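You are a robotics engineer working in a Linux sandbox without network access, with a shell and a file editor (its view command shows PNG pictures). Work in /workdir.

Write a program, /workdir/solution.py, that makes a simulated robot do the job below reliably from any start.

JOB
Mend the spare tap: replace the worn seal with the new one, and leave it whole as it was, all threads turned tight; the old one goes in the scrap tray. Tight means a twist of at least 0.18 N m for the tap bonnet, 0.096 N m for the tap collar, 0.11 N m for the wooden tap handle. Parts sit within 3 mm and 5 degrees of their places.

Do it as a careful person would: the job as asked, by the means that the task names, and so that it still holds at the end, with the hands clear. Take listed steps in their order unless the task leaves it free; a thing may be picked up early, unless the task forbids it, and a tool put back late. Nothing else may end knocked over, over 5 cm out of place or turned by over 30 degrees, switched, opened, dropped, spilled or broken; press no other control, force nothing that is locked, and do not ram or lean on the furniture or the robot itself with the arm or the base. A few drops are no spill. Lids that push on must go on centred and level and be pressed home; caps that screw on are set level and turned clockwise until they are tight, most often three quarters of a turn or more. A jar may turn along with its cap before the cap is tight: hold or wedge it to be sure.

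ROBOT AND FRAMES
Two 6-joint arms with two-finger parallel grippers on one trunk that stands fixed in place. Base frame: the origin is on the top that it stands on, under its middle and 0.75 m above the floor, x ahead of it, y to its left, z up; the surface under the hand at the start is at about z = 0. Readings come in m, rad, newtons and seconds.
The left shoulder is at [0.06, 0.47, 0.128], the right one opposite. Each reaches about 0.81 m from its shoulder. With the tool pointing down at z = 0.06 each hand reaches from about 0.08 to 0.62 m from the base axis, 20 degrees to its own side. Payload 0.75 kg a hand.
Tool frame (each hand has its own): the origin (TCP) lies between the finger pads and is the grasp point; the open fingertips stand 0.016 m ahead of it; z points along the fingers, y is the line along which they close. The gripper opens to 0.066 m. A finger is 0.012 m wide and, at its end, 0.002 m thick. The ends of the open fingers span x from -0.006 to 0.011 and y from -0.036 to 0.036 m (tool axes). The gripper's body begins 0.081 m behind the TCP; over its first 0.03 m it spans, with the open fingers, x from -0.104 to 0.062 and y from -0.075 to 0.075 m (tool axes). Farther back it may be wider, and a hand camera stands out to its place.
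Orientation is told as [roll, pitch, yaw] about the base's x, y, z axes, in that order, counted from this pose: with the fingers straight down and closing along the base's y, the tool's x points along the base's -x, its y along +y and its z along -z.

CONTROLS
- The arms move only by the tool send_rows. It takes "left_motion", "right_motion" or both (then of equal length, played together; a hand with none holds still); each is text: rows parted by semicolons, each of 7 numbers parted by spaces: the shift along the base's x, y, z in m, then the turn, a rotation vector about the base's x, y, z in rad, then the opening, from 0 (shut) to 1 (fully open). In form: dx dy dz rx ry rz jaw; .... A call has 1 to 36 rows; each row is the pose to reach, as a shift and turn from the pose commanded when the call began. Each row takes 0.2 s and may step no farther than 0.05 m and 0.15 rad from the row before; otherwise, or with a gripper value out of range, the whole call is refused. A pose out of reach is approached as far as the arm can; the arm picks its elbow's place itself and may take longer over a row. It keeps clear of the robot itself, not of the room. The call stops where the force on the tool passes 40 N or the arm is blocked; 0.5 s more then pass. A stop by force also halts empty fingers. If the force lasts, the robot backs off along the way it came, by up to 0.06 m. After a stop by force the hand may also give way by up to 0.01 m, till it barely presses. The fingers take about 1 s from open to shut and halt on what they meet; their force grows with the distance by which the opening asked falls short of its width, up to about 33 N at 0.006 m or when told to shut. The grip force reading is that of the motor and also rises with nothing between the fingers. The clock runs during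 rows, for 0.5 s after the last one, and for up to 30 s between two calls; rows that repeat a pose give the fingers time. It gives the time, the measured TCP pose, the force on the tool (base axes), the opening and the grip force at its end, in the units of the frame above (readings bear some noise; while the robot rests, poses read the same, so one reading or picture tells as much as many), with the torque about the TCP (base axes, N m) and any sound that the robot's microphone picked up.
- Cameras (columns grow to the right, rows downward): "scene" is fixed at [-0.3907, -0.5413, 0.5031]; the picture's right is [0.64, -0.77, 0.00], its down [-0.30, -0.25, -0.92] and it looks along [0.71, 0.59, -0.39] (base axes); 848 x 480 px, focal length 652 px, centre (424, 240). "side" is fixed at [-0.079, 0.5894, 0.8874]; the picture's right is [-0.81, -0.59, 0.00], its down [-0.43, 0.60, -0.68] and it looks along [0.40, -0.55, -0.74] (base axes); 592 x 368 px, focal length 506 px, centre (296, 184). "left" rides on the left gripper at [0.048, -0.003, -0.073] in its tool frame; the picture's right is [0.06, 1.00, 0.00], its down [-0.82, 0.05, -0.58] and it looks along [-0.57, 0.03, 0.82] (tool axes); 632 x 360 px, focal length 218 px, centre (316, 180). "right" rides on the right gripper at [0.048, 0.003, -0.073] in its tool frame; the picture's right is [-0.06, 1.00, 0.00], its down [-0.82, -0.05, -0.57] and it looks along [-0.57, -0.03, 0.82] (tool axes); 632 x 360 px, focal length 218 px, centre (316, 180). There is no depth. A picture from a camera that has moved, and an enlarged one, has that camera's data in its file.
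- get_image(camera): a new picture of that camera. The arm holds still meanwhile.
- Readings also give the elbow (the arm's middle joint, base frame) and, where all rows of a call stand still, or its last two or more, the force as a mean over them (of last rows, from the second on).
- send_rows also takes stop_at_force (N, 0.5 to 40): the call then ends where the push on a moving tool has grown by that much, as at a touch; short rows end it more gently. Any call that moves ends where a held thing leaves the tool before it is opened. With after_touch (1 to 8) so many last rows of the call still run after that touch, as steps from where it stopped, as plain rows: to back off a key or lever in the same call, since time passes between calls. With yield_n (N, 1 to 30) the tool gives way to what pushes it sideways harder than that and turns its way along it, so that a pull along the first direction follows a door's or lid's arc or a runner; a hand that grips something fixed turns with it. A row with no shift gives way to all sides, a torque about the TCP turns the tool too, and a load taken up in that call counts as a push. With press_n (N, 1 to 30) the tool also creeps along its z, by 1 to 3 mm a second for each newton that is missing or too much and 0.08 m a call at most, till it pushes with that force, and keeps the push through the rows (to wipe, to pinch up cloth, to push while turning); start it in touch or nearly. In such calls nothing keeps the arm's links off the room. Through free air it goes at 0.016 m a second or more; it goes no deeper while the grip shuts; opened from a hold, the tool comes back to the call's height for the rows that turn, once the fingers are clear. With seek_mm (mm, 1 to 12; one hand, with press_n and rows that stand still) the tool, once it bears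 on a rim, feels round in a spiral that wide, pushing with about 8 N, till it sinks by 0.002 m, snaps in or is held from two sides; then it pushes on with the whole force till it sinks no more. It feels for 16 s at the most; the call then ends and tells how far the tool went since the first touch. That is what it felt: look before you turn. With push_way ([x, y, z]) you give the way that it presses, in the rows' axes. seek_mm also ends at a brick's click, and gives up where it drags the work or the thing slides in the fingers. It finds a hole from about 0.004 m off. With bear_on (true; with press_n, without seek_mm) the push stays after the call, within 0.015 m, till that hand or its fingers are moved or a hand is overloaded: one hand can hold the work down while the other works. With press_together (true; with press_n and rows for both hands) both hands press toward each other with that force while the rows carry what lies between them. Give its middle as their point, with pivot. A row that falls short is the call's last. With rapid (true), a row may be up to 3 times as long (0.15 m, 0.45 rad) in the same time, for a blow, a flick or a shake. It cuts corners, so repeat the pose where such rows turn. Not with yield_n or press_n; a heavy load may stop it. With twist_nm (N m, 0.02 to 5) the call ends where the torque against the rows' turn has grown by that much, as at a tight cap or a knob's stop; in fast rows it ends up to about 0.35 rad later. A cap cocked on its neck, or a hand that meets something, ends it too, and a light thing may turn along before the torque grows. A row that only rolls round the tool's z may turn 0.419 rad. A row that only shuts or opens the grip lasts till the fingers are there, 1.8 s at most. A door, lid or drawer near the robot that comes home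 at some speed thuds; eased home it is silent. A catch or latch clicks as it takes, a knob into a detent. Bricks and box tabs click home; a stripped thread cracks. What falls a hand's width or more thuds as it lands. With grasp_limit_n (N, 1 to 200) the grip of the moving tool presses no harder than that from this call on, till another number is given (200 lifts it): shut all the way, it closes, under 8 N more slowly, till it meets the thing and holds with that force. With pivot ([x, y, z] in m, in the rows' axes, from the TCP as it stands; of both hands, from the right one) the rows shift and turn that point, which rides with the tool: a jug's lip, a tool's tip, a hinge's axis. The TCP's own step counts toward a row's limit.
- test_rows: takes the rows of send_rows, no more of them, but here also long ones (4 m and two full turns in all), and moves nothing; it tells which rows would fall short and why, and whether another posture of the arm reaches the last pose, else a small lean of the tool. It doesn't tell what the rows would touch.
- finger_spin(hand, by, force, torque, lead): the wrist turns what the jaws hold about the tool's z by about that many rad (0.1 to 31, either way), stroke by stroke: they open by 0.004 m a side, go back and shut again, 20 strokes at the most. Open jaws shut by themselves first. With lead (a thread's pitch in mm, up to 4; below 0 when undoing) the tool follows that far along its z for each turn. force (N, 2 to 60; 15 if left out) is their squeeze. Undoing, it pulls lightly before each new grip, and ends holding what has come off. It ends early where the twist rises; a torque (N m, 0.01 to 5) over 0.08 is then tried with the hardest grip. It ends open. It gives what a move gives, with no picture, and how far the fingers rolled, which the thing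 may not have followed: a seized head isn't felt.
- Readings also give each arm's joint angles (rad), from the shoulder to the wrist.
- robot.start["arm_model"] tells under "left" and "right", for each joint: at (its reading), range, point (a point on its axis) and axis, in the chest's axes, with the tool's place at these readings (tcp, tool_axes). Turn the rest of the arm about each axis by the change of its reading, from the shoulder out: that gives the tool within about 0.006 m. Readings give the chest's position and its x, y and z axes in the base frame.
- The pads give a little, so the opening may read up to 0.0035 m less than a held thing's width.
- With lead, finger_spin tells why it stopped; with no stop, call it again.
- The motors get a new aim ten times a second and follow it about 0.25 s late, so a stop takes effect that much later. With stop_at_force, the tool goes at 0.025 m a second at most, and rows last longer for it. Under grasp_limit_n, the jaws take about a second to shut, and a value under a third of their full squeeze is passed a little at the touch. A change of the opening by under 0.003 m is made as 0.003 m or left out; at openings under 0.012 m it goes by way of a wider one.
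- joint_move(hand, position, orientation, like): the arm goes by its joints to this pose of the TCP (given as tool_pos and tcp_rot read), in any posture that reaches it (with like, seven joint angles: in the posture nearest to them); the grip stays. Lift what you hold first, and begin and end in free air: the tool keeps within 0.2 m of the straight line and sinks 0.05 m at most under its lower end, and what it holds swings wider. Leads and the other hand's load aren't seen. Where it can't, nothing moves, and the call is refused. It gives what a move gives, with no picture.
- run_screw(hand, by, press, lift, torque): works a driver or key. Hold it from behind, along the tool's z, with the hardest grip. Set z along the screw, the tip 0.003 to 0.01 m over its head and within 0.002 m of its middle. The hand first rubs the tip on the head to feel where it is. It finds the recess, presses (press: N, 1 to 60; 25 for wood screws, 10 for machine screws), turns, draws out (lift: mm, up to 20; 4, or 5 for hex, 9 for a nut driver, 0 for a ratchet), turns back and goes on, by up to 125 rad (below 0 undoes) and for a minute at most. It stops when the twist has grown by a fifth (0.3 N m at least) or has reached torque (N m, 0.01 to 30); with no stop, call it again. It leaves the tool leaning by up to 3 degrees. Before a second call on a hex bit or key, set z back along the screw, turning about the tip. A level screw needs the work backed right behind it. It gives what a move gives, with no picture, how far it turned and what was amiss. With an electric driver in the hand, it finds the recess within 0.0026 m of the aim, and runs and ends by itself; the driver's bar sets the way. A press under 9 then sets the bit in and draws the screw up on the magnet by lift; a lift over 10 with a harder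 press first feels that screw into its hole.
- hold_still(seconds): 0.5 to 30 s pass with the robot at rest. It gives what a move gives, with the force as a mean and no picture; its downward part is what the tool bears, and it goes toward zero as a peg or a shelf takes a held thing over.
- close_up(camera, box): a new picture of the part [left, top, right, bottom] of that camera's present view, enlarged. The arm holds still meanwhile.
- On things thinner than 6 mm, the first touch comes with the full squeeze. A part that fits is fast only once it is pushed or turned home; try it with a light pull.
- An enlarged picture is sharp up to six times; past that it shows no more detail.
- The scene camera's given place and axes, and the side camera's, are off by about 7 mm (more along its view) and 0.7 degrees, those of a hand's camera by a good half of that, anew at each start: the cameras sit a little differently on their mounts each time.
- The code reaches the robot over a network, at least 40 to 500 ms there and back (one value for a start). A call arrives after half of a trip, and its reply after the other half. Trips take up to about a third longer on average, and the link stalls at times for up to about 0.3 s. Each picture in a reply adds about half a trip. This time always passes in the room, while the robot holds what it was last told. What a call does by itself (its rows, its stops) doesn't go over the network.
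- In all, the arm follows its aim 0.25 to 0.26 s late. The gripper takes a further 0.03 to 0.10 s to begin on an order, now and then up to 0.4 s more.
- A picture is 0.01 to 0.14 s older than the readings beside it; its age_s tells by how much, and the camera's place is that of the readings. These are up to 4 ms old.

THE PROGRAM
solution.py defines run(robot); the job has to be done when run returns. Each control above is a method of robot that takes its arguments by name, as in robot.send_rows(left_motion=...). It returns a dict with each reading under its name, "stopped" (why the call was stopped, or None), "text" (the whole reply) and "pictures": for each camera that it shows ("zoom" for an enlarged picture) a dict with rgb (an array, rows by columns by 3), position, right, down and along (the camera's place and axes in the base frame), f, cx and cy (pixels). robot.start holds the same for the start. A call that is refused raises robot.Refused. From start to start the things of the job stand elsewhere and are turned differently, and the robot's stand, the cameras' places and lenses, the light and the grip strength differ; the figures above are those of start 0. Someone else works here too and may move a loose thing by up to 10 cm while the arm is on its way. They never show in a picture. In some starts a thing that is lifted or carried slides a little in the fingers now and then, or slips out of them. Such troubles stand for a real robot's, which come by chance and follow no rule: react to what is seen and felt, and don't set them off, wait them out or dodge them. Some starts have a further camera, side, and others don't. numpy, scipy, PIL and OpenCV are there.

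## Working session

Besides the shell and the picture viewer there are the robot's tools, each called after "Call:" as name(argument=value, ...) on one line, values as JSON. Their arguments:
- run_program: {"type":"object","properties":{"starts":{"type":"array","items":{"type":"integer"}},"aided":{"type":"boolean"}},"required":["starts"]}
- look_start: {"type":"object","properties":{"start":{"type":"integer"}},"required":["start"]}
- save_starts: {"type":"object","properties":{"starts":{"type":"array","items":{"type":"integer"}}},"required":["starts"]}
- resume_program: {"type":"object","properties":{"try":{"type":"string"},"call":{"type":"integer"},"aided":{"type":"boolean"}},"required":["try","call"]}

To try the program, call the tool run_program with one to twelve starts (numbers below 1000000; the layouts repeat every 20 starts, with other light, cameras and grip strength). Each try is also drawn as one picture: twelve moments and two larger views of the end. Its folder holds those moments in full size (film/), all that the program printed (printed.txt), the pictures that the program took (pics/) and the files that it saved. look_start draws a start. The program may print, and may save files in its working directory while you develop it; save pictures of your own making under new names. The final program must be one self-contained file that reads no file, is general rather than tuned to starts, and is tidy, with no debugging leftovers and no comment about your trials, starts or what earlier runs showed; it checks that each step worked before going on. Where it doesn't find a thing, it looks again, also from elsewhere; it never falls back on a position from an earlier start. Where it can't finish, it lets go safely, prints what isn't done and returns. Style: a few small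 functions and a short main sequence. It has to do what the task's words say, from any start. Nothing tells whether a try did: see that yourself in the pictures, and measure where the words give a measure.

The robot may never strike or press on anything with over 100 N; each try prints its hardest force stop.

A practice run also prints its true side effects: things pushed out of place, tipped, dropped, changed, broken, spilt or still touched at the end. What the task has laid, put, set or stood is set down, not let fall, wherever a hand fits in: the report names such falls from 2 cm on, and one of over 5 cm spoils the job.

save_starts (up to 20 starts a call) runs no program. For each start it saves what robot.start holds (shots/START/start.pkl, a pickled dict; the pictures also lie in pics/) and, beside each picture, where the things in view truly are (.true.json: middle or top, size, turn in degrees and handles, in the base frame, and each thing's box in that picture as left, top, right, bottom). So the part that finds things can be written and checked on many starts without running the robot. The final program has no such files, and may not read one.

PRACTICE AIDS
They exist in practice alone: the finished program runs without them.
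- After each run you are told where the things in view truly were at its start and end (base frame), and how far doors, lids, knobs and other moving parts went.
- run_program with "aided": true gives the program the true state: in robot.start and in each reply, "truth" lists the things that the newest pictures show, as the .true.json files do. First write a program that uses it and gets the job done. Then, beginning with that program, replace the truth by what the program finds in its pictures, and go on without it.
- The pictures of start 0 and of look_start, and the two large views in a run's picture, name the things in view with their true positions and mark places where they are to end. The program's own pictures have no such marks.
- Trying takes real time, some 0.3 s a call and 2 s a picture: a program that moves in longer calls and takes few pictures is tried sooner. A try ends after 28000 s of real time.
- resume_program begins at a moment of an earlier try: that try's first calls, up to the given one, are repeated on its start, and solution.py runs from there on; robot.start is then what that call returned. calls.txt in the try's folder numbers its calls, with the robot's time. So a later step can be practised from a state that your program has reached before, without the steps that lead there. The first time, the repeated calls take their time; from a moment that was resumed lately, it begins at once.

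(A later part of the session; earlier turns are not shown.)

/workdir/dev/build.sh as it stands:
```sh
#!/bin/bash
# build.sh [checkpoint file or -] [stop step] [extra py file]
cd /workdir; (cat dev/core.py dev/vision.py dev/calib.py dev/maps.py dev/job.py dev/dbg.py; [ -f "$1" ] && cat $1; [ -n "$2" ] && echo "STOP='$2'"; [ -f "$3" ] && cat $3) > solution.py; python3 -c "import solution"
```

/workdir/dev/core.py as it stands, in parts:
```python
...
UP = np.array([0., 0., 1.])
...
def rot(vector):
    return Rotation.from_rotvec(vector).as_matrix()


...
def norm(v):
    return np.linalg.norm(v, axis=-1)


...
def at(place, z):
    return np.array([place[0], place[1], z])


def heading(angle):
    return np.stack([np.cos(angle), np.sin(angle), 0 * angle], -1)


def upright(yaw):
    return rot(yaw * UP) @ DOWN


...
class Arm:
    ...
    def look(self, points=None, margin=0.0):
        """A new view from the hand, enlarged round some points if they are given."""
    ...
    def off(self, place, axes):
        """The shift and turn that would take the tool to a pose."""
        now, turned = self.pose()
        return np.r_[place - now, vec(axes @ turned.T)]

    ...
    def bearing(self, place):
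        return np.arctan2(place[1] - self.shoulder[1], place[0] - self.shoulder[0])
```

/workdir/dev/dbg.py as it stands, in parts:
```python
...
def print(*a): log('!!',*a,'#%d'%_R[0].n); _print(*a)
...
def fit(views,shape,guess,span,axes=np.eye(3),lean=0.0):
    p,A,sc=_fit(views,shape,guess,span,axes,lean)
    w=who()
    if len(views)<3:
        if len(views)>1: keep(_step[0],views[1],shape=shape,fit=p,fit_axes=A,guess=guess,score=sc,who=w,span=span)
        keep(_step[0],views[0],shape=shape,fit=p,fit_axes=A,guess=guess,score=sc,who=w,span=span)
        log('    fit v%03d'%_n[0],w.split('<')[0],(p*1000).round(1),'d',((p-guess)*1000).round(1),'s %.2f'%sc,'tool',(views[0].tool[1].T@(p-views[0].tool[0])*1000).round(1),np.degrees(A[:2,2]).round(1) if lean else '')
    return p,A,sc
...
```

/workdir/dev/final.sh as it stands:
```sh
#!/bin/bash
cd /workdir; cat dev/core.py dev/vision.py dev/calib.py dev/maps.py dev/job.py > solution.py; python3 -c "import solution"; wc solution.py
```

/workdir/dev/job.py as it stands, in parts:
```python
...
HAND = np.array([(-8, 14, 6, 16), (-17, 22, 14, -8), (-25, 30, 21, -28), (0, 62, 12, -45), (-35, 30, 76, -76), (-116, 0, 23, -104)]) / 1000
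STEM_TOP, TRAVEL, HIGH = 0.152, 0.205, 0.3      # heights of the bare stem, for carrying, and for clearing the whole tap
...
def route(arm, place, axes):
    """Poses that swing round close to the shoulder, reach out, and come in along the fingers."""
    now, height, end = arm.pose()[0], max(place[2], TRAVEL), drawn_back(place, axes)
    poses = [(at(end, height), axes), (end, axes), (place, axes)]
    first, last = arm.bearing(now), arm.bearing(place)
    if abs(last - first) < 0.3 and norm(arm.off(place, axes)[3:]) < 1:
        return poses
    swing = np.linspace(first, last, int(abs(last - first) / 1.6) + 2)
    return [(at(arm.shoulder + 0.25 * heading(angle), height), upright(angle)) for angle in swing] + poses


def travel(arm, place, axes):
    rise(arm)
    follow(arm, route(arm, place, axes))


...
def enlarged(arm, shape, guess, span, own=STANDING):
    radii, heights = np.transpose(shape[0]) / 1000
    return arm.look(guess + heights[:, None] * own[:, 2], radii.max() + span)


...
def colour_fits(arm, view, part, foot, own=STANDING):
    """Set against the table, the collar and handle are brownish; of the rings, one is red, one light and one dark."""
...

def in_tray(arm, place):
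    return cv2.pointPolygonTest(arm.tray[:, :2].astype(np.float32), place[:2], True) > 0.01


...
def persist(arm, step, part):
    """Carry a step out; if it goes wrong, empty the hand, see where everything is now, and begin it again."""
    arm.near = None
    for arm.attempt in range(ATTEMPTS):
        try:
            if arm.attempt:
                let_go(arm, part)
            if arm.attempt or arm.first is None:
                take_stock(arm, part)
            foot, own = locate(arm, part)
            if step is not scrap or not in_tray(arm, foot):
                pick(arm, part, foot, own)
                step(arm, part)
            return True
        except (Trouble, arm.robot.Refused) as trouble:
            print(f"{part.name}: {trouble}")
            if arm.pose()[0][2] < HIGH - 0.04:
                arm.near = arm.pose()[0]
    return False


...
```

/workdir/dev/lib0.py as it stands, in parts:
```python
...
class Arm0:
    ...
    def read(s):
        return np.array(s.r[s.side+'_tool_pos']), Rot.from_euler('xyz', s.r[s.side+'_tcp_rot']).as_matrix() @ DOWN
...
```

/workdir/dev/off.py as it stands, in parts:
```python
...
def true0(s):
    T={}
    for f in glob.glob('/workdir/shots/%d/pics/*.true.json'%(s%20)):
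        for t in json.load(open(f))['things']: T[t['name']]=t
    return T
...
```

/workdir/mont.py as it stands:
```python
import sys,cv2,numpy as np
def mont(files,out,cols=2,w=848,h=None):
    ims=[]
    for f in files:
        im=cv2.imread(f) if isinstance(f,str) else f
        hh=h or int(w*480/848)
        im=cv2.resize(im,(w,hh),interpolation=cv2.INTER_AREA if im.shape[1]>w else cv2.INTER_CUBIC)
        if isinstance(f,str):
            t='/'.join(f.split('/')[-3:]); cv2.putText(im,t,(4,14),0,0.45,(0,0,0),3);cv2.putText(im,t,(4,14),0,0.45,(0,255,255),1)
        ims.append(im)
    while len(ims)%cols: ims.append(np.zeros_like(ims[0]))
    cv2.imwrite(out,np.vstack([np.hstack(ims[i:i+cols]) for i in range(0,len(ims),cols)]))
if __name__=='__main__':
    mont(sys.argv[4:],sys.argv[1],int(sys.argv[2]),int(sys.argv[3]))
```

```bash
cd /workdir; F='fit v.* stance\|sweep\|overlook\|fit v.* standing'; echo 224; sed -n '2135,2207p' runs/044_start224/log.txt | grep -v "$F" | cut -c1-170; grep '^   stock' runs/044_start224/log.txt | tail -3; echo 229; grep '^   stock\|   truth' runs/044_start229/log.txt | cut -c1-150;  sed -n '4135,4760p' runs/044_start229/log.txt | grep -v "$F" | cut -c1-170 | head -40
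```

```text
224
 . settle<centre<clasp #1769 p [ 497.  -471.8   39.4] t [-0.1 -0.1] gap 38.9 F [-0.7 -0.6  0. ] T -0.03 q6 -0.03 
    fit v1324 centre [ 494.5 -471.1   -1.4] d [ 0.9  0.3 -0.6] s 0.77 tool [ 2.5  0.7 40.8] 
 . grip<clasp<pick #1771 p [ 497.  -471.7   39.6] t [-0.1 -0.1] gap 20.9 F [-0.3 -1.   0.5] T 0.06 q6 -0.03 
 . relax<clasp<pick #1772 p [ 497.  -471.7   39.6] t [-0.1  0. ] gap 20.9 F [-0.6 -1.2  0.3] T 0.01 q6 -0.03 
 . slide<pick<pick #1773 p [ 497.4 -471.8   41.3] t [-0.2 -0.1] gap 20.9 F [ 3.3 -1.  -0.1] T -0.05 q6 -0.03 
 . slide<pick<pick #1774 p [ 497.6 -471.8   41.8] t [-0.1 -0.1] gap 20.9 F [-0.1 -0.7 -2.6] T 0.0 q6 -0.03 
 . slide<pick<pick #1775 p [ 498.2 -471.1   44.5] t [-0.1 -0.1] gap 20.9 F [ 1.1  0.  -3.6] T -0.03 q6 -0.03 
 . slide<pick<pick #1776 p [ 498.9 -470.8   49.8] t [0.3 0.1] gap 20.9 F [ 2.6  0.  -1.3] T -0.02 q6 -0.02 
   picked stand [165, -65, 76] -56.0/0 handle [490, -481, 57] -149.0/0
 . follow<rise<travel #1777 p [ 505.3 -468.9  203.1] t [0.4 0.4] gap 20.9 F [ 1.6  0.1 -3.2] T -0.01 q6 -0.04 
 . follow<travel<lower_on #1778 p [ 312.7 -468.9  224.1] t [1.5 0.2] gap 20.9 F [2.6 0.5 0.1] T 0.03 q6 -0.03 
 . follow<travel<lower_on #1779 p [ 213.3 -354.9  215.5] t [0.9 0.3] gap 0.0 F [2.  1.9 1. ] T -0.01 q6 -0.01 stopped in row 6 (right hand): the held thing left the tool;
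!! handle: the held thing left the tool #1779
 . grip<let_go<let_go #1780 p [ 213.2 -355.   215.6] t [0.9 0.3] gap 64.3 F [-0.8 -0.6 -0.4] T 0.0 q6 -0.00 
 . follow<travel<home #1781 p [ 260.3 -320.4  315.9] t [ 0.3 -0.2] gap 64.3 F [-1.2  0.  -2.1] T 0.0 q6 -0.04 
 . follow<travel<home #1782 p [ 318.  -469.5  323.4] t [-0.2  0.1] gap 64.3 F [-2.3  0.2 -3.2] T 0.03 q6 -0.03 
 . follow<travel<home #1783 p [ 284.5 -470.4  320.8] t [ 0.1 -0.1] gap 64.3 F [2.5 0.4 1.3] T 0.05 q6 -0.03 
    fit v1326 find_tap [163.1 -58.3  -5. ] d [ 0.9  2.9 -1.2] s 0.59 tool [105.1 -79.  350.9] 
    fit v1328 find_tap [163.2 -58.4  -4.6] d [ 1.   2.8 -0.8] s 0.30 tool [104.9 -78.9 350.6] 
    fit v1330 find_tap [163.9 -57.6 138.4] d [ 0.8  0.6 -4.8] s 0.06 tool [ 21.6  -6.9 259.3] 
   stock 4 [ 0.1631 -0.0583 -0.0038] facing -53 stand [165, -65, 76] -56.0/0 handle [184, -370, 13] -116.0/86
 . follow<travel<home #1823 p [  79.6 -216.   323.6] t [1.2 2.2] gap 64.3 F [-0.5 -1.7 -2. ] T -0.02 q6 -0.06 
 . follow<travel<home #1824 p [ 322.7 -463.   320.3] t [-0.7  0.2] gap 64.3 F [-1.6  0.  -0.9] T 0.0 q6 -0.01 
 . follow<travel<home #1825 p [ 285.7 -470.3  320.9] t [ 0.3 -0. ] gap 64.3 F [3.  1.6 1.7] T -0.02 q6 -0.03 
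!! handle: the hand cannot get there #1861
   stock 4 [ 0.1627 -0.0593 -0.0038] facing -53 stand [165, -65, 76] -56.0/0 handle [184, -370, 13] -116.0/86
   stock 4 [ 0.1633 -0.058  -0.0038] facing -53 stand [165, -65, 76] -56.0/0 handle [184, -370, 13] -116.0/86
   stock 4 [ 0.1631 -0.0584 -0.0038] facing -53 stand [165, -65, 76] -56.0/0 handle [184, -370, 13] -116.0/86
229
   stock 5 [ 0.2179 -0.0546 -0.0001] facing -118 stand [209, -52, 76] -114.0/0 handle [209, -52, 193] -114.0/0
   truth stand [209, -52, 76] -114.0/0 handle [493, -468, 47] -63.0/0
   stock 3 [ 0.2182 -0.0542 -0.0003] facing -118 stand [209, -52, 76] -114.0/0 collar [194, -285, 11] 106.0/90
   truth stand [209, -52, 76] -114.0/0 collar [333, -468, 6] 41.0/0
   stock 2 [ 0.2177 -0.055   0.0002] facing -121 stand [209, -52, 76] -114.0/0 bonnet [162, -158, 11] 175.0/0
   truth stand [209, -52, 76] -114.0/0 bonnet [322, -550, 11] 145.0/0
   truth stand [208, -52, 76] -114.0/0 washer [350, -386, 3] -166.0/0
   stock 1 [ 0.2139 -0.0523  0.0025] facing -115 stand [208, -52, 76] -114.0/0 worn [208, -53, 115] -113.0/0
   stock 0 [ 0.2145 -0.053   0.0005] facing -115 stand [208, -52, 76] -114.0/0 worn [87, 356, 11] -40.0/90
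   stock 0 [ 0.2149 -0.0521  0.0013] facing -115 stand [208, -52, 76] -114.0/0 worn [87, 356, 11] -40.0/90
   stock 0 [ 0.2141 -0.0539  0.0005] facing -112 stand [208, -52, 76] -114.0/0 worn [87, 356, 11] -40.0/90
   stock 0 [ 0.2143 -0.0523  0.0014] facing -115 stand [208, -52, 76] -114.0/0 worn [87, 356, 11] -40.0/90
   stock 0 [ 0.2143 -0.0522  0.0014] facing -115 stand [208, -52, 76] -114.0/0 worn [87, 356, 11] -40.0/90
   stock 0 [ 0.2146 -0.0525  0.001 ] facing -115 stand [208, -52, 76] -114.0/0 worn [87, 356, 11] -40.0/90
   stock 0 [ 0.213  -0.0524  0.0015] facing -115 stand [208, -52, 76] -114.0/0 worn [87, 356, 11] -40.0/90
   truth stand [208, -52, 76] -114.0/0 new [245, -299, 27] -106.0/0 worn [87, 356, 11] -40.0/90
   truth stand [208, -52, 76] -114.0/0 new [209, -52, 115] 67.0/0 worn [87, 356, 11] -40.0/90
   truth stand [208, -52, 76] -114.0/0 washer [209, -53, 121] 33.0/0
   truth stand [208, -52, 76] -114.0/0 bonnet [208, -52, 117] 14.0/0
   truth stand [208, -52, 76] -114.0/0 collar [208, -52, 140] -121.0/0
   stock 4 [ 0.2173 -0.0549  0.0002] facing -118 stand [208, -52, 76] -114.0/0 handle [135, -210, 47] 11.0/0
   truth stand [208, -52, 76] -114.0/0 handle [208, -52, 193] 132.0/0
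!! worn seal: not found #1190
 . grip<let_go<let_go #1191 p [338.9 183.8 308.4] t [-22.8 -41. ] gap 42.1 F [-0.2 -0.2 -0.9] T 0.02 q6 -0.62 
 . follow<travel<home #1192 p [237.3 287.7 321.6] t [-0.3 -1.9] gap 42.1 F [ 1.9 -0.8  2.2] T -0.02 q6 -0.08 
 . follow<travel<home #1193 p [305.9 475.3 319.9] t [-0.5  0.5] gap 42.1 F [-2.1 -0.9 -2. ] T 0.0 q6 -0.09 
 . follow<travel<home #1194 p [286.5 473.4 321.5] t [0.2 0.2] gap 42.1 F [2.7 0.  2.1] T -0.02 q6 -0.07 
    fit v6494 find_tap [213.  -52.4   1.5] d [-1.7  0.1  0.5] s 0.46 tool [ 41.5 -72.1 377.3] 
    fit v6496 find_tap [214.4 -53.9  -0.5] d [-0.2 -1.4 -1.5] s 0.35 tool [ 41.3 -72.6 380.2] 
    fit v6498 find_tap [212.8 -51.3 108.4] d [-0.1  1.1 -5.1] s 0.35 tool [ -7.4  -7.7 307.4] 
   stock 0 [ 0.213  -0.0524  0.0015] facing -115 stand [208, -52, 76] -114.0/0 worn [87, 356, 11] -40.0/90
 . follow<travel<home #1234 p [116.3 227.3 316.2] t [ 0.3 -0.5] gap 65.9 F [-0.9 -0.9 -1.6] T 0.02 q6 -0.07 
 . follow<travel<home #1235 p [310.7 473.4 323.2] t [-0.  -0.2] gap 65.9 F [-0.6  0.2 -2.1] T -0.03 q6 -0.09 
 . follow<travel<home #1236 p [286.4 471.5 321.8] t [ 0.4 -0.1] gap 65.9 F [ 2.1 -0.3  1.4] T -0.03 q6 -0.07 
 . follow<travel<home #1241 p [281.9 472.1 327.1] t [1.7 0.1] gap 65.9 F [ 2.3 -0.7  1.9] T 0.03 q6 -0.07 
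 . follow<travel<home #1242 p [278.1 471.6 321.9] t [0. 0.] gap 65.9 F [2.2 0.1 0.9] T -0.02 q6 -0.07 
 . follow<travel<home #1247 p [244.1 301.8 316.5] t [0.2 0.3] gap 65.9 F [-1.2  1.3 -2.2] T 0.0 q6 -0.07 
 . follow<travel<home #1248 p [308.2 471.3 320.1] t [-0.2 -0.2] gap 65.9 F [-2.1  0.1 -1.9] T 0.01 q6 -0.07 
 . follow<travel<home #1249 p [286.2 471.1 321.5] t [ 0.3 -0.1] gap 65.9 F [ 3.  -0.6  2.6] T -0.05 q6 -0.06 
 . follow<travel<home #1254 p [280.7 471.  328.5] t [1.7 0.1] gap 65.9 F [2.3 0.5 2.2] T 0.05 q6 -0.06 
 . follow<travel<home #1255 p [277.9 470.3 321.9] t [ 0.1 -0.1] gap 65.9 F [0.5 0.7 2.2] T -0.04 q6 -0.07 
 . follow<travel<home #1260 p [282.5 472.3 322.1] t [1.3 0.3] gap 65.9 F [ 1.6 -0.5  2. ] T 0.01 q6 -0.06 
 . follow<travel<home #1261 p [278.2 470.1 321.4] t [ 0.  -0.3] gap 65.9 F [1.6 0.1 1.1] T 0.0 q6 -0.07 
 . follow<travel<home #1266 p [227.2 285.7 316.2] t [0.5 0.3] gap 65.9 F [-1.1  0.4 -3.1] T 0.01 q6 -0.07 
 . follow<travel<home #1267 p [308.6 469.9 320.5] t [-0.2 -0.2] gap 65.9 F [-2.4  0.  -1.9] T 0.04 q6 -0.07 
 . follow<travel<home #1268 p [286.8 470.9 321.3] t [ 0.2 -0.1] gap 65.9 F [2.  0.2 2.3] T -0.01 q6 -0.07 
 . follow<travel<home #1273 p [235.1 293.2 316.1] t [0.1 0.1] gap 65.9 F [-1.6  1.5 -2.5] T -0.02 q6 -0.07 
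 . follow<travel<home #1274 p [309.6 471.  321.8] t [-0.3 -0.2] gap 65.9 F [-2.1  0.4 -2.5] T -0.04 q6 -0.07 
 . follow<travel<home #1275 p [284.9 471.1 321.5] t [ 0.3 -0.1] gap 65.9 F [2.5 0.1 2. ] T -0.02 q6 -0.07 
   truth stand [208, -52, 76] -114.0/0 new [245, -299, 27] -106.0/0 worn [87, 356, 11] -40.0/90
 . grip<let_go<let_go #1280 p [146.   82.8 313.8] t [ 16.8 -31.1] gap 42.1 F [ 0.6 -2.3  1.1] T 0.0 q6 0.17 
 . follow<travel<home #1281 p [116.  224.1 315.3] t [0.2 0.3] gap 42.1 F [ 0.3  0.2 -1.6] T 0.0 q6 -0.07 
 . follow<travel<home #1282 p [309.8 476.5 324.3] t [ 0.4 -0.2] gap 42.1 F [-2.  -0.3 -1.8] T -0.01 q6 -0.09 
 . follow<travel<home #1283 p [285.5 469.8 320.6] t [ 0.6 -0. ] gap 42.1 F [2.6 0.3 1.8] T -0.04 q6 -0.06 
== mount_seal call 1283 t 715.4
 . grip<inspect<approach #1289 p [ 180.2 -307.2  308.7] t [10.8  1.4] gap 42.1 F [ 0.2 -1.9 -1.6] T 0.05 q6 0.35 
 . follow<travel<inspect #1290 p [ 228.8 -267.1  208. ] t [ 0.4 -0.4] gap 42.1 F [0.5 0.8 1.7] T -0.02 q6 0.18 
 . follow<travel<inspect #1291 p [ 226.9 -266.2   96.9] t [-0.1 -0.2] gap 42.1 F [0.6 1.1 2.3] T -0.01 q6 0.18 
    fit v7537 inspect [ 253.  -301.8   24.1] d [-0.5  0.2 -0.8] s 0.81 tool [  3.7 -43.9  72.5] 
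 . inspect<approach<pick #1294 p [ 255.2 -299.5   80.6] t [0.2 0. ] gap 42.1 F [0.5 0.3 1.2] T -0.01 q6 0.02 
 . slide<approach<pick #1296 p [ 255.3 -299.8   75.2] t [ 0.  -0.2] gap 42.1 F [-0.1  0.7  1.4] T -0.04 q6 0.02 
 . slide<approach<pick #1297 p [ 255.8 -299.9   69.4] t [-0.3 -0. ] gap 42.1 F [0.9 0.9 1.3] T 0.01 q6 0.01 
```

View /workdir/runs/044_start229/film.png

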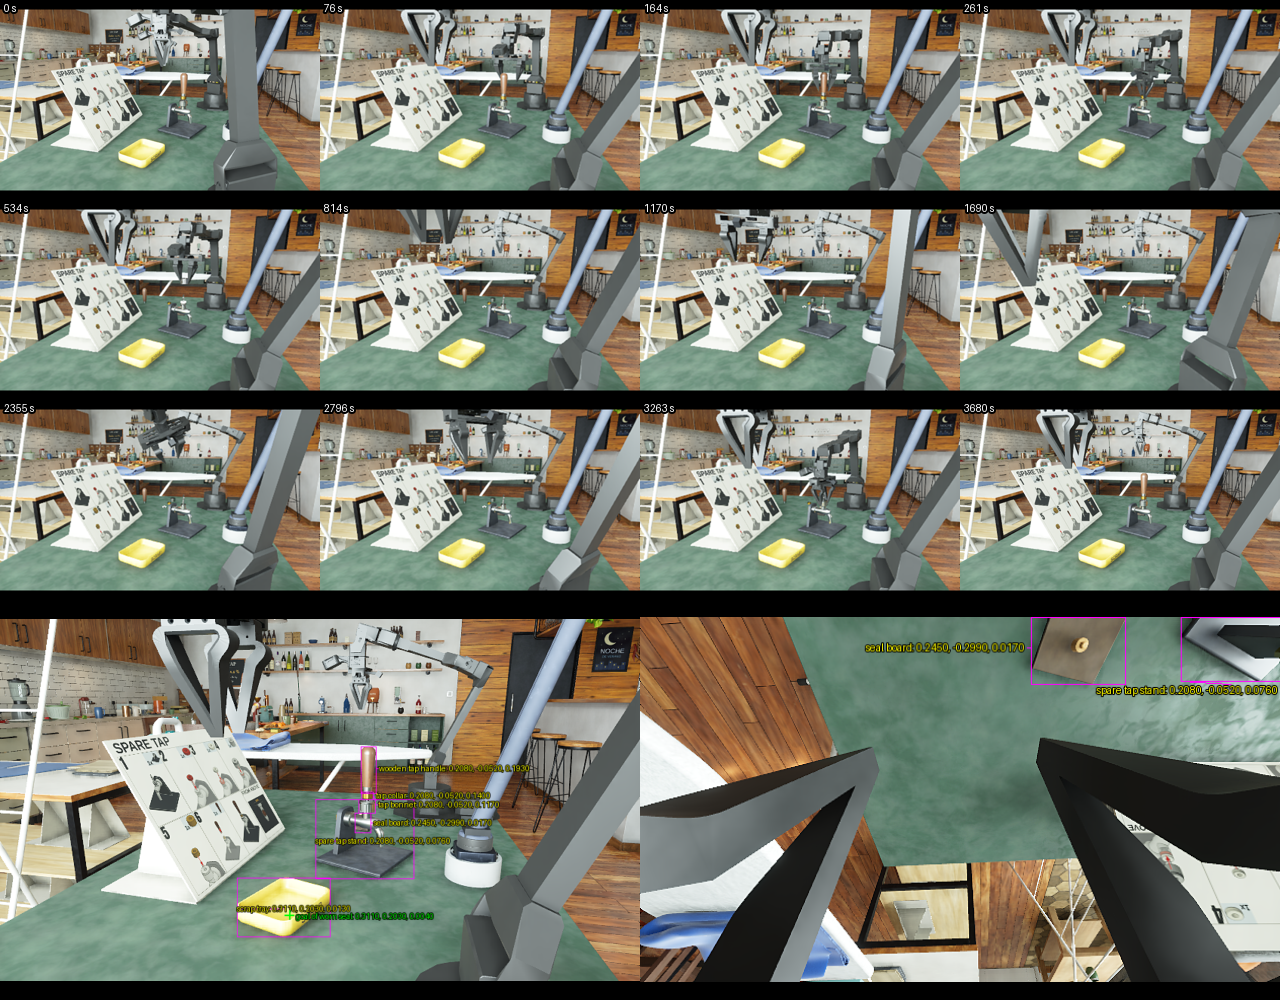

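```bash
cd /workdir; sed -n '4135,4760p' runs/044_start229/log.txt | grep 'fit v.*\(stance\|standing\)' | awk '{s=$0; sub(/.* s /,"",s); split(s,a," "); if (a[1]>0.33) print}' | cut -c1-150 | tail -12; echo; for s in 278 223; do grep -n '^   stock 0' runs/044_start$s/log.txt | cut -c1-140; awk '/== scrap_seal/,/== mount_seal/' runs/044_start$s/log.txt | grep 'fit v.*\(stance\|standing\)' | awk '{s=$0; sub(/.* s /,"",s); split(s,a," "); if (a[1]>0.4) print}' | cut -c1-150 | tail -3; done; echo 224;  sed -n '2147,2207p' runs/044_start224/log.txt | grep 'fit v' | tail -2 | cut -c1-170
```

```text
    fit v7380 stance [376.7 238.4  15.5] d [15.4  3.4 -0.8] s 0.36 tool [-35.   28.2 374. ] [ 52.4 -21.2]
    fit v7382 stance [371.5 200.3  16.2] d [  9.7 -34.6   1.7] s 0.38 tool [-57.9  -2.7 371.6] [ 46.6 -15.7]
    fit v7386 stance [317.2 263.2  19.4] d [-0.1  0.  -0.3] s 0.48 tool [ 16.6  13.2 338.2] [22.3 52.8]
    fit v7402 stance [206.1 -44.6 147.9] d [-4.3  9.3  5.2] s 0.36 tool [-17.6  22.7 271.1] [51.7 24.7]
    fit v7474 stance [214.  -47.2 142.6] d [-1.5  3.8 -0.2] s 0.36 tool [-16.8  25.1 280.7] [-51.3 -25.4]
    fit v7480 stance [215.  -42.9 144.8] d [-0.1  7.4  2.1] s 0.40 tool [-14.   28.2 278.2] [-40.2 -40.6]
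    fit v7520 stance [222.8 -40.7 134.2] d [10.9 10.7 -2.7] s 0.37 tool [ -6.5  28.6 289.2] [ 27.5 -13.4]
    fit v7526 stance [222.2 -41.1 134.5] d [10.5 10.6 -2.4] s 0.39 tool [ -7.   28.2 288.8] [ 27.5 -13.3]
    fit v7532 stance [222.2 -41.3 127.5] d [10.6 10.8 -9.4] s 0.35 tool [ -3.9  24.  293.5] [ 28.6 -12.3]
    fit v7534 stance [214.9 -42.9 144.8] d [-0.   0.1 -0. ] s 0.40 tool [-14.   28.2 278.1] [-40.2 -40.7]
    fit v7536 standing [ 253.5 -301.9   24.9] d [-4.5  4.1 12.9] s 0.82 tool [-15.8  11.9 300.9] 
    fit v7539 standing [ 253.1 -301.8   24. ] d [ 0.1  0.  -0.1] s 0.74 tool [ 2.9  0.2 56.7] 

661:   stock 0 [ 0.2348 -0.1475  0.0007] facing -67 stand [243, -142, 76] -69.0/0 worn [243, -143, 115] -69.0/0
730:   stock 0 [ 0.2466 -0.1391  0.0013] facing -70 stand [243, -142, 76] -69.0/0 new [269, -361, 27] -86.0/0
    fit v115 standing [309.4 115.6   5.6] d [-2.6 -0.4 -6.4] s 0.75 tool [-35.7   0.6 346.7] 
720:   stock 0 [ 0.2025 -0.0824 -0.001 ] facing -115 stand [187, -81, 76] -109.0/0 worn [200, 161, 7] 118.0/180
867:   stock 0 [ 0.1879 -0.08   -0.002 ] facing -112 stand [187, -81, 76] -109.0/0 new [270, -233, 11] 6.0/90
    fit v267 stance [208.3 165.6  18.9] d [-0.8  0.8  2.7] s 0.54 tool [-22.2  41.6 328.5] [ 50.9 -18.8]
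    fit v271 stance [217.1 157.6   0.7] d [ 6.5 -6.7 -9.6] s 0.55 tool [-25.6  44.5 349.8] [3.3 3.7]
    fit v273 stance [215.4 161.8   6.3] d [ 0.1 -0.5 -0.7] s 0.67 tool [-23.5  45.3 343. ] [ 16.  -54.4]
224
    fit v1380 stance [ 145.1 -350.1    9.3] d [-20.   15.8 -10.2] s 0.45 tool [ 22.8  53.5 317.8] [ 53.6 -20.4]
    fit v1382 stance [ 228.1 -389.3    6.9] d [-0.2  0.2 -2. ] s 0.73 tool [-26.5 -22.8 304.2] [-49.8  27.9]
```

```bash
cd /workdir; F='fit v.* stance\|sweep\|overlook\|fit v.* standing'; echo 262; grep '^   stock' runs/044_start262/log.txt | cut -c1-140 | sed -n '3,7p'; for n in 698 1315 1467; do sed -n "$((n-9)),${n}p" runs/044_start262/log.txt | grep -v "$F" | cut -c1-150; done; echo 278;  grep '^   stock' runs/044_start278/log.txt | cut -c1-140 | tail -3; sed -n '1098,1108p;1163,1173p' runs/044_start278/log.txt | cut -c1-150; echo 224; grep '^   stock.*washer' runs/044_start224/log.txt | cut -c1-140;  sed -n '1334,1344p;1557,1567p' runs/044_start224/log.txt | cut -c1-150
```

```text
262
   stock 1 [ 0.2568 -0.0816  0.0001] facing -146 stand [267, -79, 76] -142.0/0 worn [267, -80, 115] -143.0/0
   stock 0 [ 0.2574 -0.0826 -0.0002] facing -146 stand [267, -79, 76] -142.0/0 worn [232, -7, 11] -139.0/56
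   stock 0 [ 0.2576 -0.0821  0.0007] facing -146 stand [267, -79, 76] -142.0/0 worn [232, -7, 11] -140.0/57
   stock 0 [ 0.2573 -0.0851  0.0006] facing -143 stand [268, -81, 76] -143.0/0 worn [232, -7, 11] -140.0/57
   stock 0 [ 0.2577 -0.0841  0.0013] facing -143 stand [268, -81, 76] -143.0/0 worn [232, -7, 11] -140.0/57
 . slide<approach<pick #611 p [219.9  -4.6  24.5] t [ 23.1 -28.9] gap 41.9 F [-0.1  3.4  1.6] T 0.1 q6 1.45 
 . slide<approach<pick #612 p [219.8  -5.4  24.9] t [ 23.1 -28.9] gap 41.6 F [-2.9  8.   4.9] T -0.09 q6 1.44 
 . slide<approach<pick #613 p [219.7  -5.4  24.8] t [ 23.  -28.8] gap 41.3 F [-4.7 14.3  7.9] T -0.2 q6 1.43 
 . slide<approach<pick #614 p [219.5  -5.6  24.9] t [ 23.1 -28.9] gap 40.9 F [-6.1 20.6 12. ] T -0.34 q6 1.43 
 . grip<clasp<pick #615 p [216.   -8.4  24.9] t [ 22.4 -29.2] gap 32.0 F [-3.7  8.5  4.7] T -0.03 q6 1.43 
 . settle<centre<clasp #616 p [215.7  -8.7  24.9] t [ 22.6 -29.4] gap 31.4 F [-9.6 16.8 16.6] T -0.18 q6 1.45 
 . settle<centre<clasp #617 p [215.9  -8.6  24.9] t [ 22.8 -29.5] gap 31.7 F [-8.6 14.4 16.6] T -0.16 q6 1.47 
 . settle<centre<clasp #618 p [215.9  -8.5  25. ] t [ 22.6 -29.5] gap 31.7 F [-11.   23.3  19.2] T -0.25 q6 1.45 
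 . settle<centre<clasp #619 p [215.7  -8.7  24.8] t [ 22.5 -29.4] gap 32.0 F [-0.7 -1.1  0.3] T 0.04 q6 1.44 stopped in row 1 (left hand): the force o
!! worn seal: the force on the tool passed its limit at 41 N (the readings are from after the stop) #619
 . relax<settle<centre #740 p [222.7  -5.7  25.4] t [ 21.1 -30.2] gap 33.3 F [-5.4 11.4 12.5] T 0.31 q6 1.34 
    fit v1419 centre [225.2 -14.1   9.5] d [0.2 0.  0. ] s 0.58 tool [ 4.3 -3.1 17.5] 
 . settle<centre<clasp #742 p [222.7  -7.2  25.8] t [ 21.6 -30.5] gap 33.7 F [-10.5  25.5  20.8] T 0.59 q6 1.41 
 . settle<centre<clasp #743 p [222.7  -7.3  25.8] t [ 21.3 -30.5] gap 33.7 F [-10.1  27.8  25.3] T 0.72 q6 1.37 
 . relax<settle<centre #744 p [222.9  -7.2  25.9] t [ 21.2 -30.5] gap 33.3 F [-5.9 15.7 13.5] T 0.45 q6 1.35 
    fit v1420 centre [225.1 -14.1   9.5] d [-0.1  0.   0. ] s 0.57 tool [ 5.7 -2.6 16.7] 
 . settle<centre<clasp #746 p [222.5  -7.4  25.6] t [ 21.8 -30.6] gap 34.0 F [-10.4  26.3  21.6] T 0.59 q6 1.42 
 . settle<centre<clasp #747 p [222.7  -7.4  25.7] t [ 21.6 -30.6] gap 33.7 F [-9.5 27.  26.2] T 0.58 q6 1.40 
 . relax<settle<centre #748 p [222.9  -7.4  26. ] t [ 21.9 -30.6] gap 32.7 F [ 0.  -2.4  0.1] T 0.06 q6 1.44 stopped in row 1 (left hand): the force o
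!! worn seal: the force on the tool passed its limit at 42 N (the readings are from after the stop) #748
 . settle<centre<clasp #836 p [218.8  -8.5  24.8] t [ 23.9 -28.3] gap 31.4 F [-9.4 23.5 24.9] T -0.31 q6 1.48 
 . settle<centre<clasp #837 p [218.7  -8.5  24.8] t [ 24.  -28.4] gap 31.4 F [-10.6  23.   28.7] T -0.26 q6 1.49 
 . relax<settle<centre #838 p [218.9  -8.5  24.8] t [ 24.1 -28.2] gap 31.7 F [-6.3 17.8 15.6] T -0.22 q6 1.48 
    fit v1580 centre [225.2 -13.4  10. ] d [-0.   0.1  0. ] s 0.53 tool [ 4.1  1.3 16.6] 
 . settle<centre<clasp #840 p [219.   -8.5  24.6] t [ 23.6 -28.8] gap 31.7 F [-6.3 16.4 18.9] T -0.1 q6 1.50 
 . settle<centre<clasp #841 p [219.2  -8.4  24.6] t [ 23.4 -28.9] gap 32.0 F [-6.6 19.9 21.5] T -0.27 q6 1.49 
 . settle<centre<clasp #842 p [219.   -8.4  24.7] t [ 23.8 -28.5] gap 32.0 F [-6.7 20.9 21.7] T -0.29 q6 1.48 
 . settle<centre<clasp #843 p [219.   -8.4  24.7] t [ 23.9 -28.2] gap 32.0 F [-7.2 21.5 23.9] T -0.33 q6 1.47 
 . settle<centre<clasp #844 p [218.6  -7.7  24.3] t [ 23.9 -28.3] gap 32.7 F [-0.5  0.   0.1] T 0.02 q6 1.48 stopped in row 1 (left hand): the force o
!! worn seal: the force on the tool passed its limit at 45 N (the readings are from after the stop) #844
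278
   stock 3 [ 0.2473 -0.1385  0.0013] facing -67 stand [243, -142, 76] -69.0/0 collar [178, -237, 6] 6.0/0
   stock 3 [ 0.2467 -0.1407  0.0013] facing -70 stand [243, -142, 76] -69.0/0 collar [178, -237, 6] 6.0/0
   stock 3 [ 0.2472 -0.1392  0.0013] facing -70 stand [243, -142, 76] -69.0/0 collar [178, -237, 6] 6.0/0
 . inspect<approach<pick #1226 p [ 183.9 -233.3   58.8] t [-0.8 -1. ] gap 43.9 F [1.7 2.6 0.2] T 0.06 q6 -0.46 
    fit v184 standing [ 182.6 -235.2    1.3] d [-1.5  1.8 -3.9] s 0.69 tool [ 0.1 -0.1 57.5] 
    fit v186 standing [ 182.7 -235.2   12. ] d [-1.5  1.8 -5.2] s 0.55 tool [ 0.3  0.1 46.7] 
 . settle<approach<pick #1228 p [ 183.3 -232.6   59.1] t [-0.5 -0.2] gap 43.9 F [1.3 2.3 0.4] T 0.02 q6 -0.45 
 . slide<approach<pick #1229 p [ 181.6 -231.5   54.1] t [-0.   0.3] gap 43.9 F [ 0.3 -0.1  1.5] T 0.0 q6 -0.43 
 . slide<approach<pick #1230 p [ 182.6 -231.7   46.8] t [0.2 0. ] gap 43.9 F [0.4 0.5 2.2] T -0.01 q6 -0.43 
 . slide<approach<pick #1231 p [ 182.5 -231.8   41.9] t [ 0.1 -0.2] gap 43.9 F [0.6 0.5 0.9] T -0.02 q6 -0.43 
 . slide<approach<pick #1232 p [ 182.2 -232.1   36.5] t [ 0.1 -0.2] gap 43.9 F [-0.1  0.3  2. ] T 0.0 q6 -0.43 
 . slide<approach<pick #1233 p [ 183.4 -231.9   30.9] t [-0.2 -0.3] gap 43.9 F [0.3 0.1 1.5] T 0.0 q6 -0.45 
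 . slide<approach<pick #1234 p [ 183.7 -231.5   28.6] t [-0.1  0. ] gap 43.7 F [-1.6 -4.6 19.4] T -0.08 q6 -0.44 
!! collar: something is in the way #1234
    fit v204 standing [ 182.4 -235.2    1.3] d [ 1.4  1.9 -3.8] s 0.68 tool [-3.  -5.5 57.9] 
    fit v206 standing [ 182.4 -235.2   12.2] d [ 1.4  1.9 -4.8] s 0.54 tool [-2.8 -5.4 46.9] 
 . settle<approach<pick #1308 p [ 181.5 -233.5   59.2] t [-0.1 -0.4] gap 43.9 F [-1.9 -2.5  0.8] T 0.02 q6 -0.63 
 . slide<approach<pick #1309 p [ 183.5 -230.5   55.5] t [0.1 0.3] gap 43.9 F [-0.1  0.5  1.3] T 0.01 q6 -0.65 
 . slide<approach<pick #1310 p [ 183.1 -231.9   49.8] t [-0.  0.] gap 43.9 F [0.4 0.6 1.6] T 0.02 q6 -0.64 
 . slide<approach<pick #1311 p [ 182.9 -232.9   44. ] t [0. 0.] gap 43.9 F [0.1 1.3 1.5] T 0.01 q6 -0.64 
 . slide<approach<pick #1312 p [ 182.7 -232.2   38.6] t [-0.   0.1] gap 43.9 F [ 0.1 -0.7  3.1] T -0.03 q6 -0.64 
 . slide<approach<pick #1313 p [ 182.5 -231.7   32.3] t [0.  0.1] gap 43.9 F [1.3 0.8 1.4] T 0.03 q6 -0.64 
 . slide<approach<pick #1314 p [ 182.5 -232.5   28.6] t [0.  0.1] gap 43.7 F [-2.6 -3.4 13.2] T -0.08 q6 -0.63 
 . slide<approach<pick #1315 p [ 182.4 -232.2   28.5] t [0.2 0.1] gap 43.9 F [-2.9 -0.5  3.8] T 0.0 q6 -0.62 stopped in row 1 (right hand): the force 
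!! collar: the force on the tool passed its limit at 45 N (the readings are from after the stop) #1315
224
   stock 1 [ 0.1644 -0.0598 -0.0038] facing -53 stand [166, -66, 76] -55.0/0 washer [248, -351, 3] 171.0/180
   stock 1 [ 0.1644 -0.06   -0.0038] facing -50 stand [166, -66, 76] -55.0/0 washer [236, -541, 3] 17.0/180
   stock 1 [ 0.1643 -0.0609 -0.0038] facing -53 stand [166, -66, 76] -55.0/0 washer [139, -116, 14] 154.0/180
   stock 1 [ 0.1645 -0.06   -0.0038] facing -50 stand [166, -66, 76] -55.0/0 washer [135, -168, 11] -19.0/90
   stock 1 [ 0.1644 -0.0599 -0.0038] facing -50 stand [166, -66, 76] -55.0/0 washer [137, -169, 11] -23.0/90
    fit v801 centre [ 131.7 -111.6    7.7] d [-1.2  0.1  0. ] s 0.67 tool [ 8.5  1.5 17.6] 
 . settle<centre<clasp #1149 p [ 135.5 -115.1   26.9] t [-13.7  34.6] gap 31.0 F [11.5  1.7 25.7] T 0.18 q6 -2.08 
 . relax<settle<centre #1150 p [ 135.4 -115.1   26.9] t [-13.6  34.5] gap 31.0 F [10.9 -0.6 24.4] T 0.13 q6 -2.08 
    fit v802 centre [ 131.9 -111.6    7.7] d [ 0.2 -0.   0. ] s 0.68 tool [ 8.6  1.5 17.4] 
 . relax<settle<centre #1152 p [ 135.4 -115.    26.9] t [-13.6  34.5] gap 31.0 F [10.2  0.  22.5] T 0.09 q6 -2.07 
    fit v803 centre [ 131.9 -111.6    7.7] d [0.1 0.1 0. ] s 0.65 tool [ 8.6  1.4 17.4] 
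 . settle<centre<clasp #1154 p [ 135.5 -115.2   26.9] t [-13.5  34.5] gap 31.0 F [13.   1.4 27.7] T 0.22 q6 -2.07 
 . relax<settle<centre #1155 p [ 135.4 -115.1   27. ] t [-13.5  34.6] gap 31.0 F [11.4 -5.5 27.1] T 0.14 q6 -2.08 
    fit v804 centre [ 132.  -111.6    7.7] d [0.1 0.  0. ] s 0.66 tool [ 8.5  1.4 17.5] 
 . grip<clasp<pick #1157 p [ 132.6 -115.7   26.9] t [-13.9  34.4] gap 21.6 F [-0.6 -0.7 -0.9] T -0.07 q6 -2.08 stopped in row 1 (right hand): the forc
!! washer: the force on the tool passed its limit at 40 N (the readings are from after the stop) #1157
 . slide<approach<pick #1245 p [ 128.9 -179.5   48.7] t [ 6.3 20.6] gap 42.0 F [-0.3 -2.4  0.8] T -0.03 q6 0.13 
 . slide<approach<pick #1246 p [ 131.6 -173.5   46.1] t [ 7.  21.7] gap 42.0 F [ 0.2 -0.8  2. ] T -0.01 q6 0.15 
 . slide<approach<pick #1247 p [ 132.  -173.    40.7] t [ 7.  21.4] gap 42.0 F [-0.1 -0.7  2.4] T -0.01 q6 0.16 
 . slide<approach<pick #1248 p [ 131.4 -172.7   34.2] t [ 6.7 20.9] gap 42.0 F [-0.2 -0.9  1.2] T 0.0 q6 0.15 
 . slide<approach<pick #1249 p [ 132.4 -168.4   29.8] t [ 6.8 21.5] gap 42.0 F [-1.   0.3  1.3] T -0.04 q6 0.16 
 . slide<approach<pick #1250 p [ 134.4 -167.6   24.9] t [ 6.9 21.4] gap 42.0 F [-0.1 -1.5  1.2] T -0.04 q6 0.16 
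 . slide<approach<pick #1251 p [ 134.8 -167.6   22.7] t [ 7.1 21. ] gap 42.0 F [-1.4 -8.3  8.7] T -0.19 q6 0.18 
 . slide<approach<pick #1252 p [ 134.9 -167.4   22.9] t [ 6.7 21.2] gap 42.5 F [ -2.6 -14.5  17.4] T -0.26 q6 0.16 
 . grip<clasp<pick #1253 p [ 139.5 -168.2   22.5] t [ 7.  21.1] gap 33.1 F [ -1.4 -17.7  18.7] T -0.33 q6 0.16 
 . settle<centre<clasp #1254 p [ 139.9 -168.4   22.5] t [ 7.  21.1] gap 32.4 F [-1.2 -4.   6.4] T -0.04 q6 0.15 stopped in row 1 (right hand): the for
!! washer: the force on the tool passed its limit at 44 N (the readings are from after the stop) #1254
```

```bash
cd /workdir; cat dev/near.py | head -30; python3 - <<'E'
exec(open('/workdir/dev/off.py').read())
for R in(.25,.28,.30):
  out=[]
  for s in range(20):
    T=true0(s); L=T['spare tap leaflet']; yaw=np.radians(L['yaw']+90); c=np.array(L['centre']); c[2]=0
    face=np.array([(z/2-.0965,y,z) for y in np.linspace(-.21,.21,43) for z in np.linspace(0,.265,27)]); P=c+face@rot(yaw*UP).T
    tap=np.array(T['spare tap stand']['centre']); g=[]
    for sg in(1,-1):
      sh=np.array([.06,-.47*sg,.128]); m=9
      for b in np.linspace(-.3,1.5,37)*sg:
        pl=at(sh+R*heading(b),.195); ax=upright(b); (x,y,z),(bk,fr,sd,ah)=((P-pl)@ax).T[...,None],np.r_[HAND,[[-.012,.02,.015,.045]]].T
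        m=min(m,np.max([bk-x,x-fr,abs(y)-sd-.032*(ah>-.04),z-ah],0).min())
      g.append(m)
    out.append((*g,norm((tap-[.06,-.47,0])[:2])))
  print(R,'leaflet gap right/left, tap radius (min over layouts)',np.min(out,0).round(3))
E
```

```text
# near.py limit run... : calls in which the hand or forearm comes near the leaflet's true start place
exec(open('/workdir/dev/off.py').read())
import re
def pose(r,s): return np.array(r[s+'_tool_pos']),Rotation.from_euler('xyz',r[s+'_tcp_rot']).as_matrix()@DOWN,np.array(r[s+'_elbow'])
def gap(P,p,R,e):
    (x,y,z),(back,front,side,ahead)=((P-p)@R).T[...,None],HAND.T
    d=np.maximum([np.maximum(back-x,x-front),abs(y)-side-.025*(ahead>-.04),np.maximum(z-ahead,np.array([-.08,-.08,-.08,-.1,-.11,-.16])-z)],0)
    hand=np.sqrt((d**2).sum(0)).min(0)
    w=p-.2*R[:,2]; arm=np.r_[np.linspace(p-.11*R[:,2],w,5),np.linspace(w,e,12)]
    g=np.r_[hand,norm(P[:,None]-arm).min()-.035]
    return g.min(),g.argmin()
lim=float(sys.argv[1])
for d in sys.argv[2:]:
    t=true0(int(d.split('start')[1]))['spare tap leaflet']
    P=at(t['centre'],0)+np.array([(-.0965+.134*k,y,.265*k) for k in np.linspace(0,1,20) for y in np.linspace(-.21,.21,29)])@rot(np.radians(t['yaw']+90)*UP).T
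    who={int(m[2]):m[1] for m in re.finditer(r'^ \. (\S+) #(\d+)',open(d+'/log.txt').read(),re.M)}
    last=None; out=[]
    for n,k,kw,r in calls(d):
        if k!='send_rows': continue
        s='left' if 'left_motion' in kw else 'right'
        if last is not None:
            (p0,R0,e0),(p1,R1,e1)=pose(last,s),pose(r,s); v=vec(R1@R0.T)
            m=int(max(norm(p1-p0)/.03,norm(v)/.3))+1
            g=min(gap(P,p0+u*(p1-p0),rot(u*v)@R0,e0+u*(e1-e0)) for u in np.arange(1,m+1)/m)
            out.append((g,n,who.get(n,'?'),s[0]))
        last=r
    best={}
    for g,n,w,s in sorted(out): best.setdefault(n//40,(g,n,w,s))
    print(d.split('/')[-1],'min %.0f'%(min(out)[0][0]*1000),'; '.join('#%d %s %s %.0f box%d'%(n,s,w[:24],g[0]*1000,g[1]) for g,n,w,s in list(best.values())[:3] if g[0]<lim))
0.25 leaflet gap right/left, tap radius (min over layouts) [0.034 0.034 0.339]
0.28 leaflet gap right/left, tap radius (min over layouts) [0.034 0.034 0.339]
0.3 leaflet gap right/left, tap radius (min over layouts) [0.024 0.033 0.339]
```

```bash
cd /workdir; python3 - <<'E'
def sub(f,a,b):
    s=open(f).read(); assert s.count(a)==1,(f,a,s.count(a)); open(f,'w').write(s.replace(a,b))
J='dev/job.py'
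sub(J,'''    """Poses that swing round close to the shoulder, reach out, and come in along the fingers."""''','''    """Poses that swing round the shoulder, short of the leaflet, then reach out and come in along the fingers."""''')
sub(J,'''    swing = np.linspace(first, last, int(abs(last - first) / 1.6) + 2)
    return [(at(arm.shoulder + 0.25 * heading(angle), height), upright(angle)) for angle in swing] + poses
''','''    swing = np.linspace(first, last, int(abs(last - first) / 0.8) + 2)
    return [(at(arm.shoulder + 0.28 * heading(angle), height), upright(angle)) for angle in swing] + poses
''')
sub(J,'''def in_tray(arm, place):
    return cv2.pointPolygonTest(arm.tray[:, :2].astype(np.float32), place[:2], True) > 0.01
''','''def in_tray(arm, part, foot, own):
    """Whether a part lies within the tray's corners, and plainly shows there to a closer look."""
    if cv2.pointPolygonTest(arm.tray[:, :2].astype(np.float32), foot[:2], True) < 0.01:
        return False
    travel(arm, at(foot, TRAVEL), upright(arm.bearing(foot)))
    view = enlarged(arm, part.shape, foot, 0.01, own)
    foot, own, score = fit([view], part.shape, foot, [0.01, 0.01, 0.004], own, 0.1)
    return score > 0.55 and colour_fits(arm, view, part, foot, own)
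''')
sub(J,"not in_tray(arm, foot):","not in_tray(arm, part, foot, own):")
E
grep -h 'fit v.* set_down' runs/044_*/log.txt | awk '{s=$0; sub(/.* s /,"",s); split(s,a," "); print a[1]}' | sort -n | awk '{a[NR]=$1} END{print NR,a[1],a[int(NR*.05)+1],a[int(NR/2)]}'; for d in runs/04[04]_* runs/039*; do awk '/== scrap_seal/,/== mount_seal/' $d/log.txt | grep 'fit v.* set_down' | tail -1 | sed 's/.* s \([0-9.]*\).*/\1/'; done | sort -n | tr '\n' ' '; ls runs/044_start223 | grep cp_05; ls runs/044_start278 | grep cp_05
```

```text
74 0.47 0.63 0.74
0.62 0.62 0.62 0.63 0.63 0.63 0.63 0.64 0.64 0.65 0.65 0.65 0.65 0.65 0.65 0.65 0.65 0.67 0.67 0.68 0.68 0.68 0.68 0.69 0.69 0.70 0.70 0.70 0.73 cp_05_scrap_seal_call788.txt
cp_05r_scrap_seal_call868.txt
cp_05_scrap_seal_call637.txt
cp_05r_scrap_seal_call715.txt
```

```bash
cd /workdir; dev/build.sh runs/044_start223/cp_05r_scrap_seal_call868.txt mount_washer
```

```text
(no output)
```

Call:
resume_program(try="044_start223", call=868, aided=true)

```text
start 223: the program ran to its end; ended at 1184 s after 129 calls; force stops 0; side effects: tap worn was dropped, not set down; picture: runs/045_start223/film.png
truly, at the start (base frame, m): spare tap stand middle [0.187, -0.081, 0.076], turned -109.0 degrees; new seal middle [0.182, -0.358, 0.027], turned -108.0 degrees; tap bonnet middle [0.187, -0.081, 0.117], turned -109.0 degrees; tap collar middle [0.187, -0.081, 0.14], turned -109.0 degrees; wooden tap handle middle [0.187, -0.081, 0.193], turned -109.0 degrees; tap scrap top [0.211, 0.135, 0.004], turned -69.0 degrees; scrap tray middle [0.211, 0.135, 0.013], turned -69.0 degrees; spare tap leaflet middle [0.497, -0.053, 0.133], turned -91.0 degrees; seal board middle [0.182, -0.358, 0.017], turned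 -108.0 degrees
truly, at the end (base frame, m): spare tap stand middle [0.187, -0.081, 0.076], turned -109.0 degrees; new seal middle [0.186, -0.081, 0.115], turned 67.0 degrees; friction washer middle [0.327, -0.571, 0.003], turned 150.0 degrees; tap bonnet middle [0.327, -0.404, 0.016], turned 92.0 degrees; tap collar middle [0.342, -0.487, 0.011], turned 74.0 degrees; wooden tap handle middle [0.499, -0.468, 0.047], turned -60.0 degrees; worn seal middle [0.2, 0.161, 0.007], turned 118.0 degrees; tap scrap top [0.211, 0.135, 0.004], turned -69.0 degrees; scrap tray middle [0.211, 0.135, 0.013], turned -69.0 degrees; seal board middle [0.182, -0.358, 0.017], turned -108.0 degrees; spare tap leaflet middle [0.497, -0.053, 0.133], turned -91.0 degrees
worn seal: resumed
stopped
```

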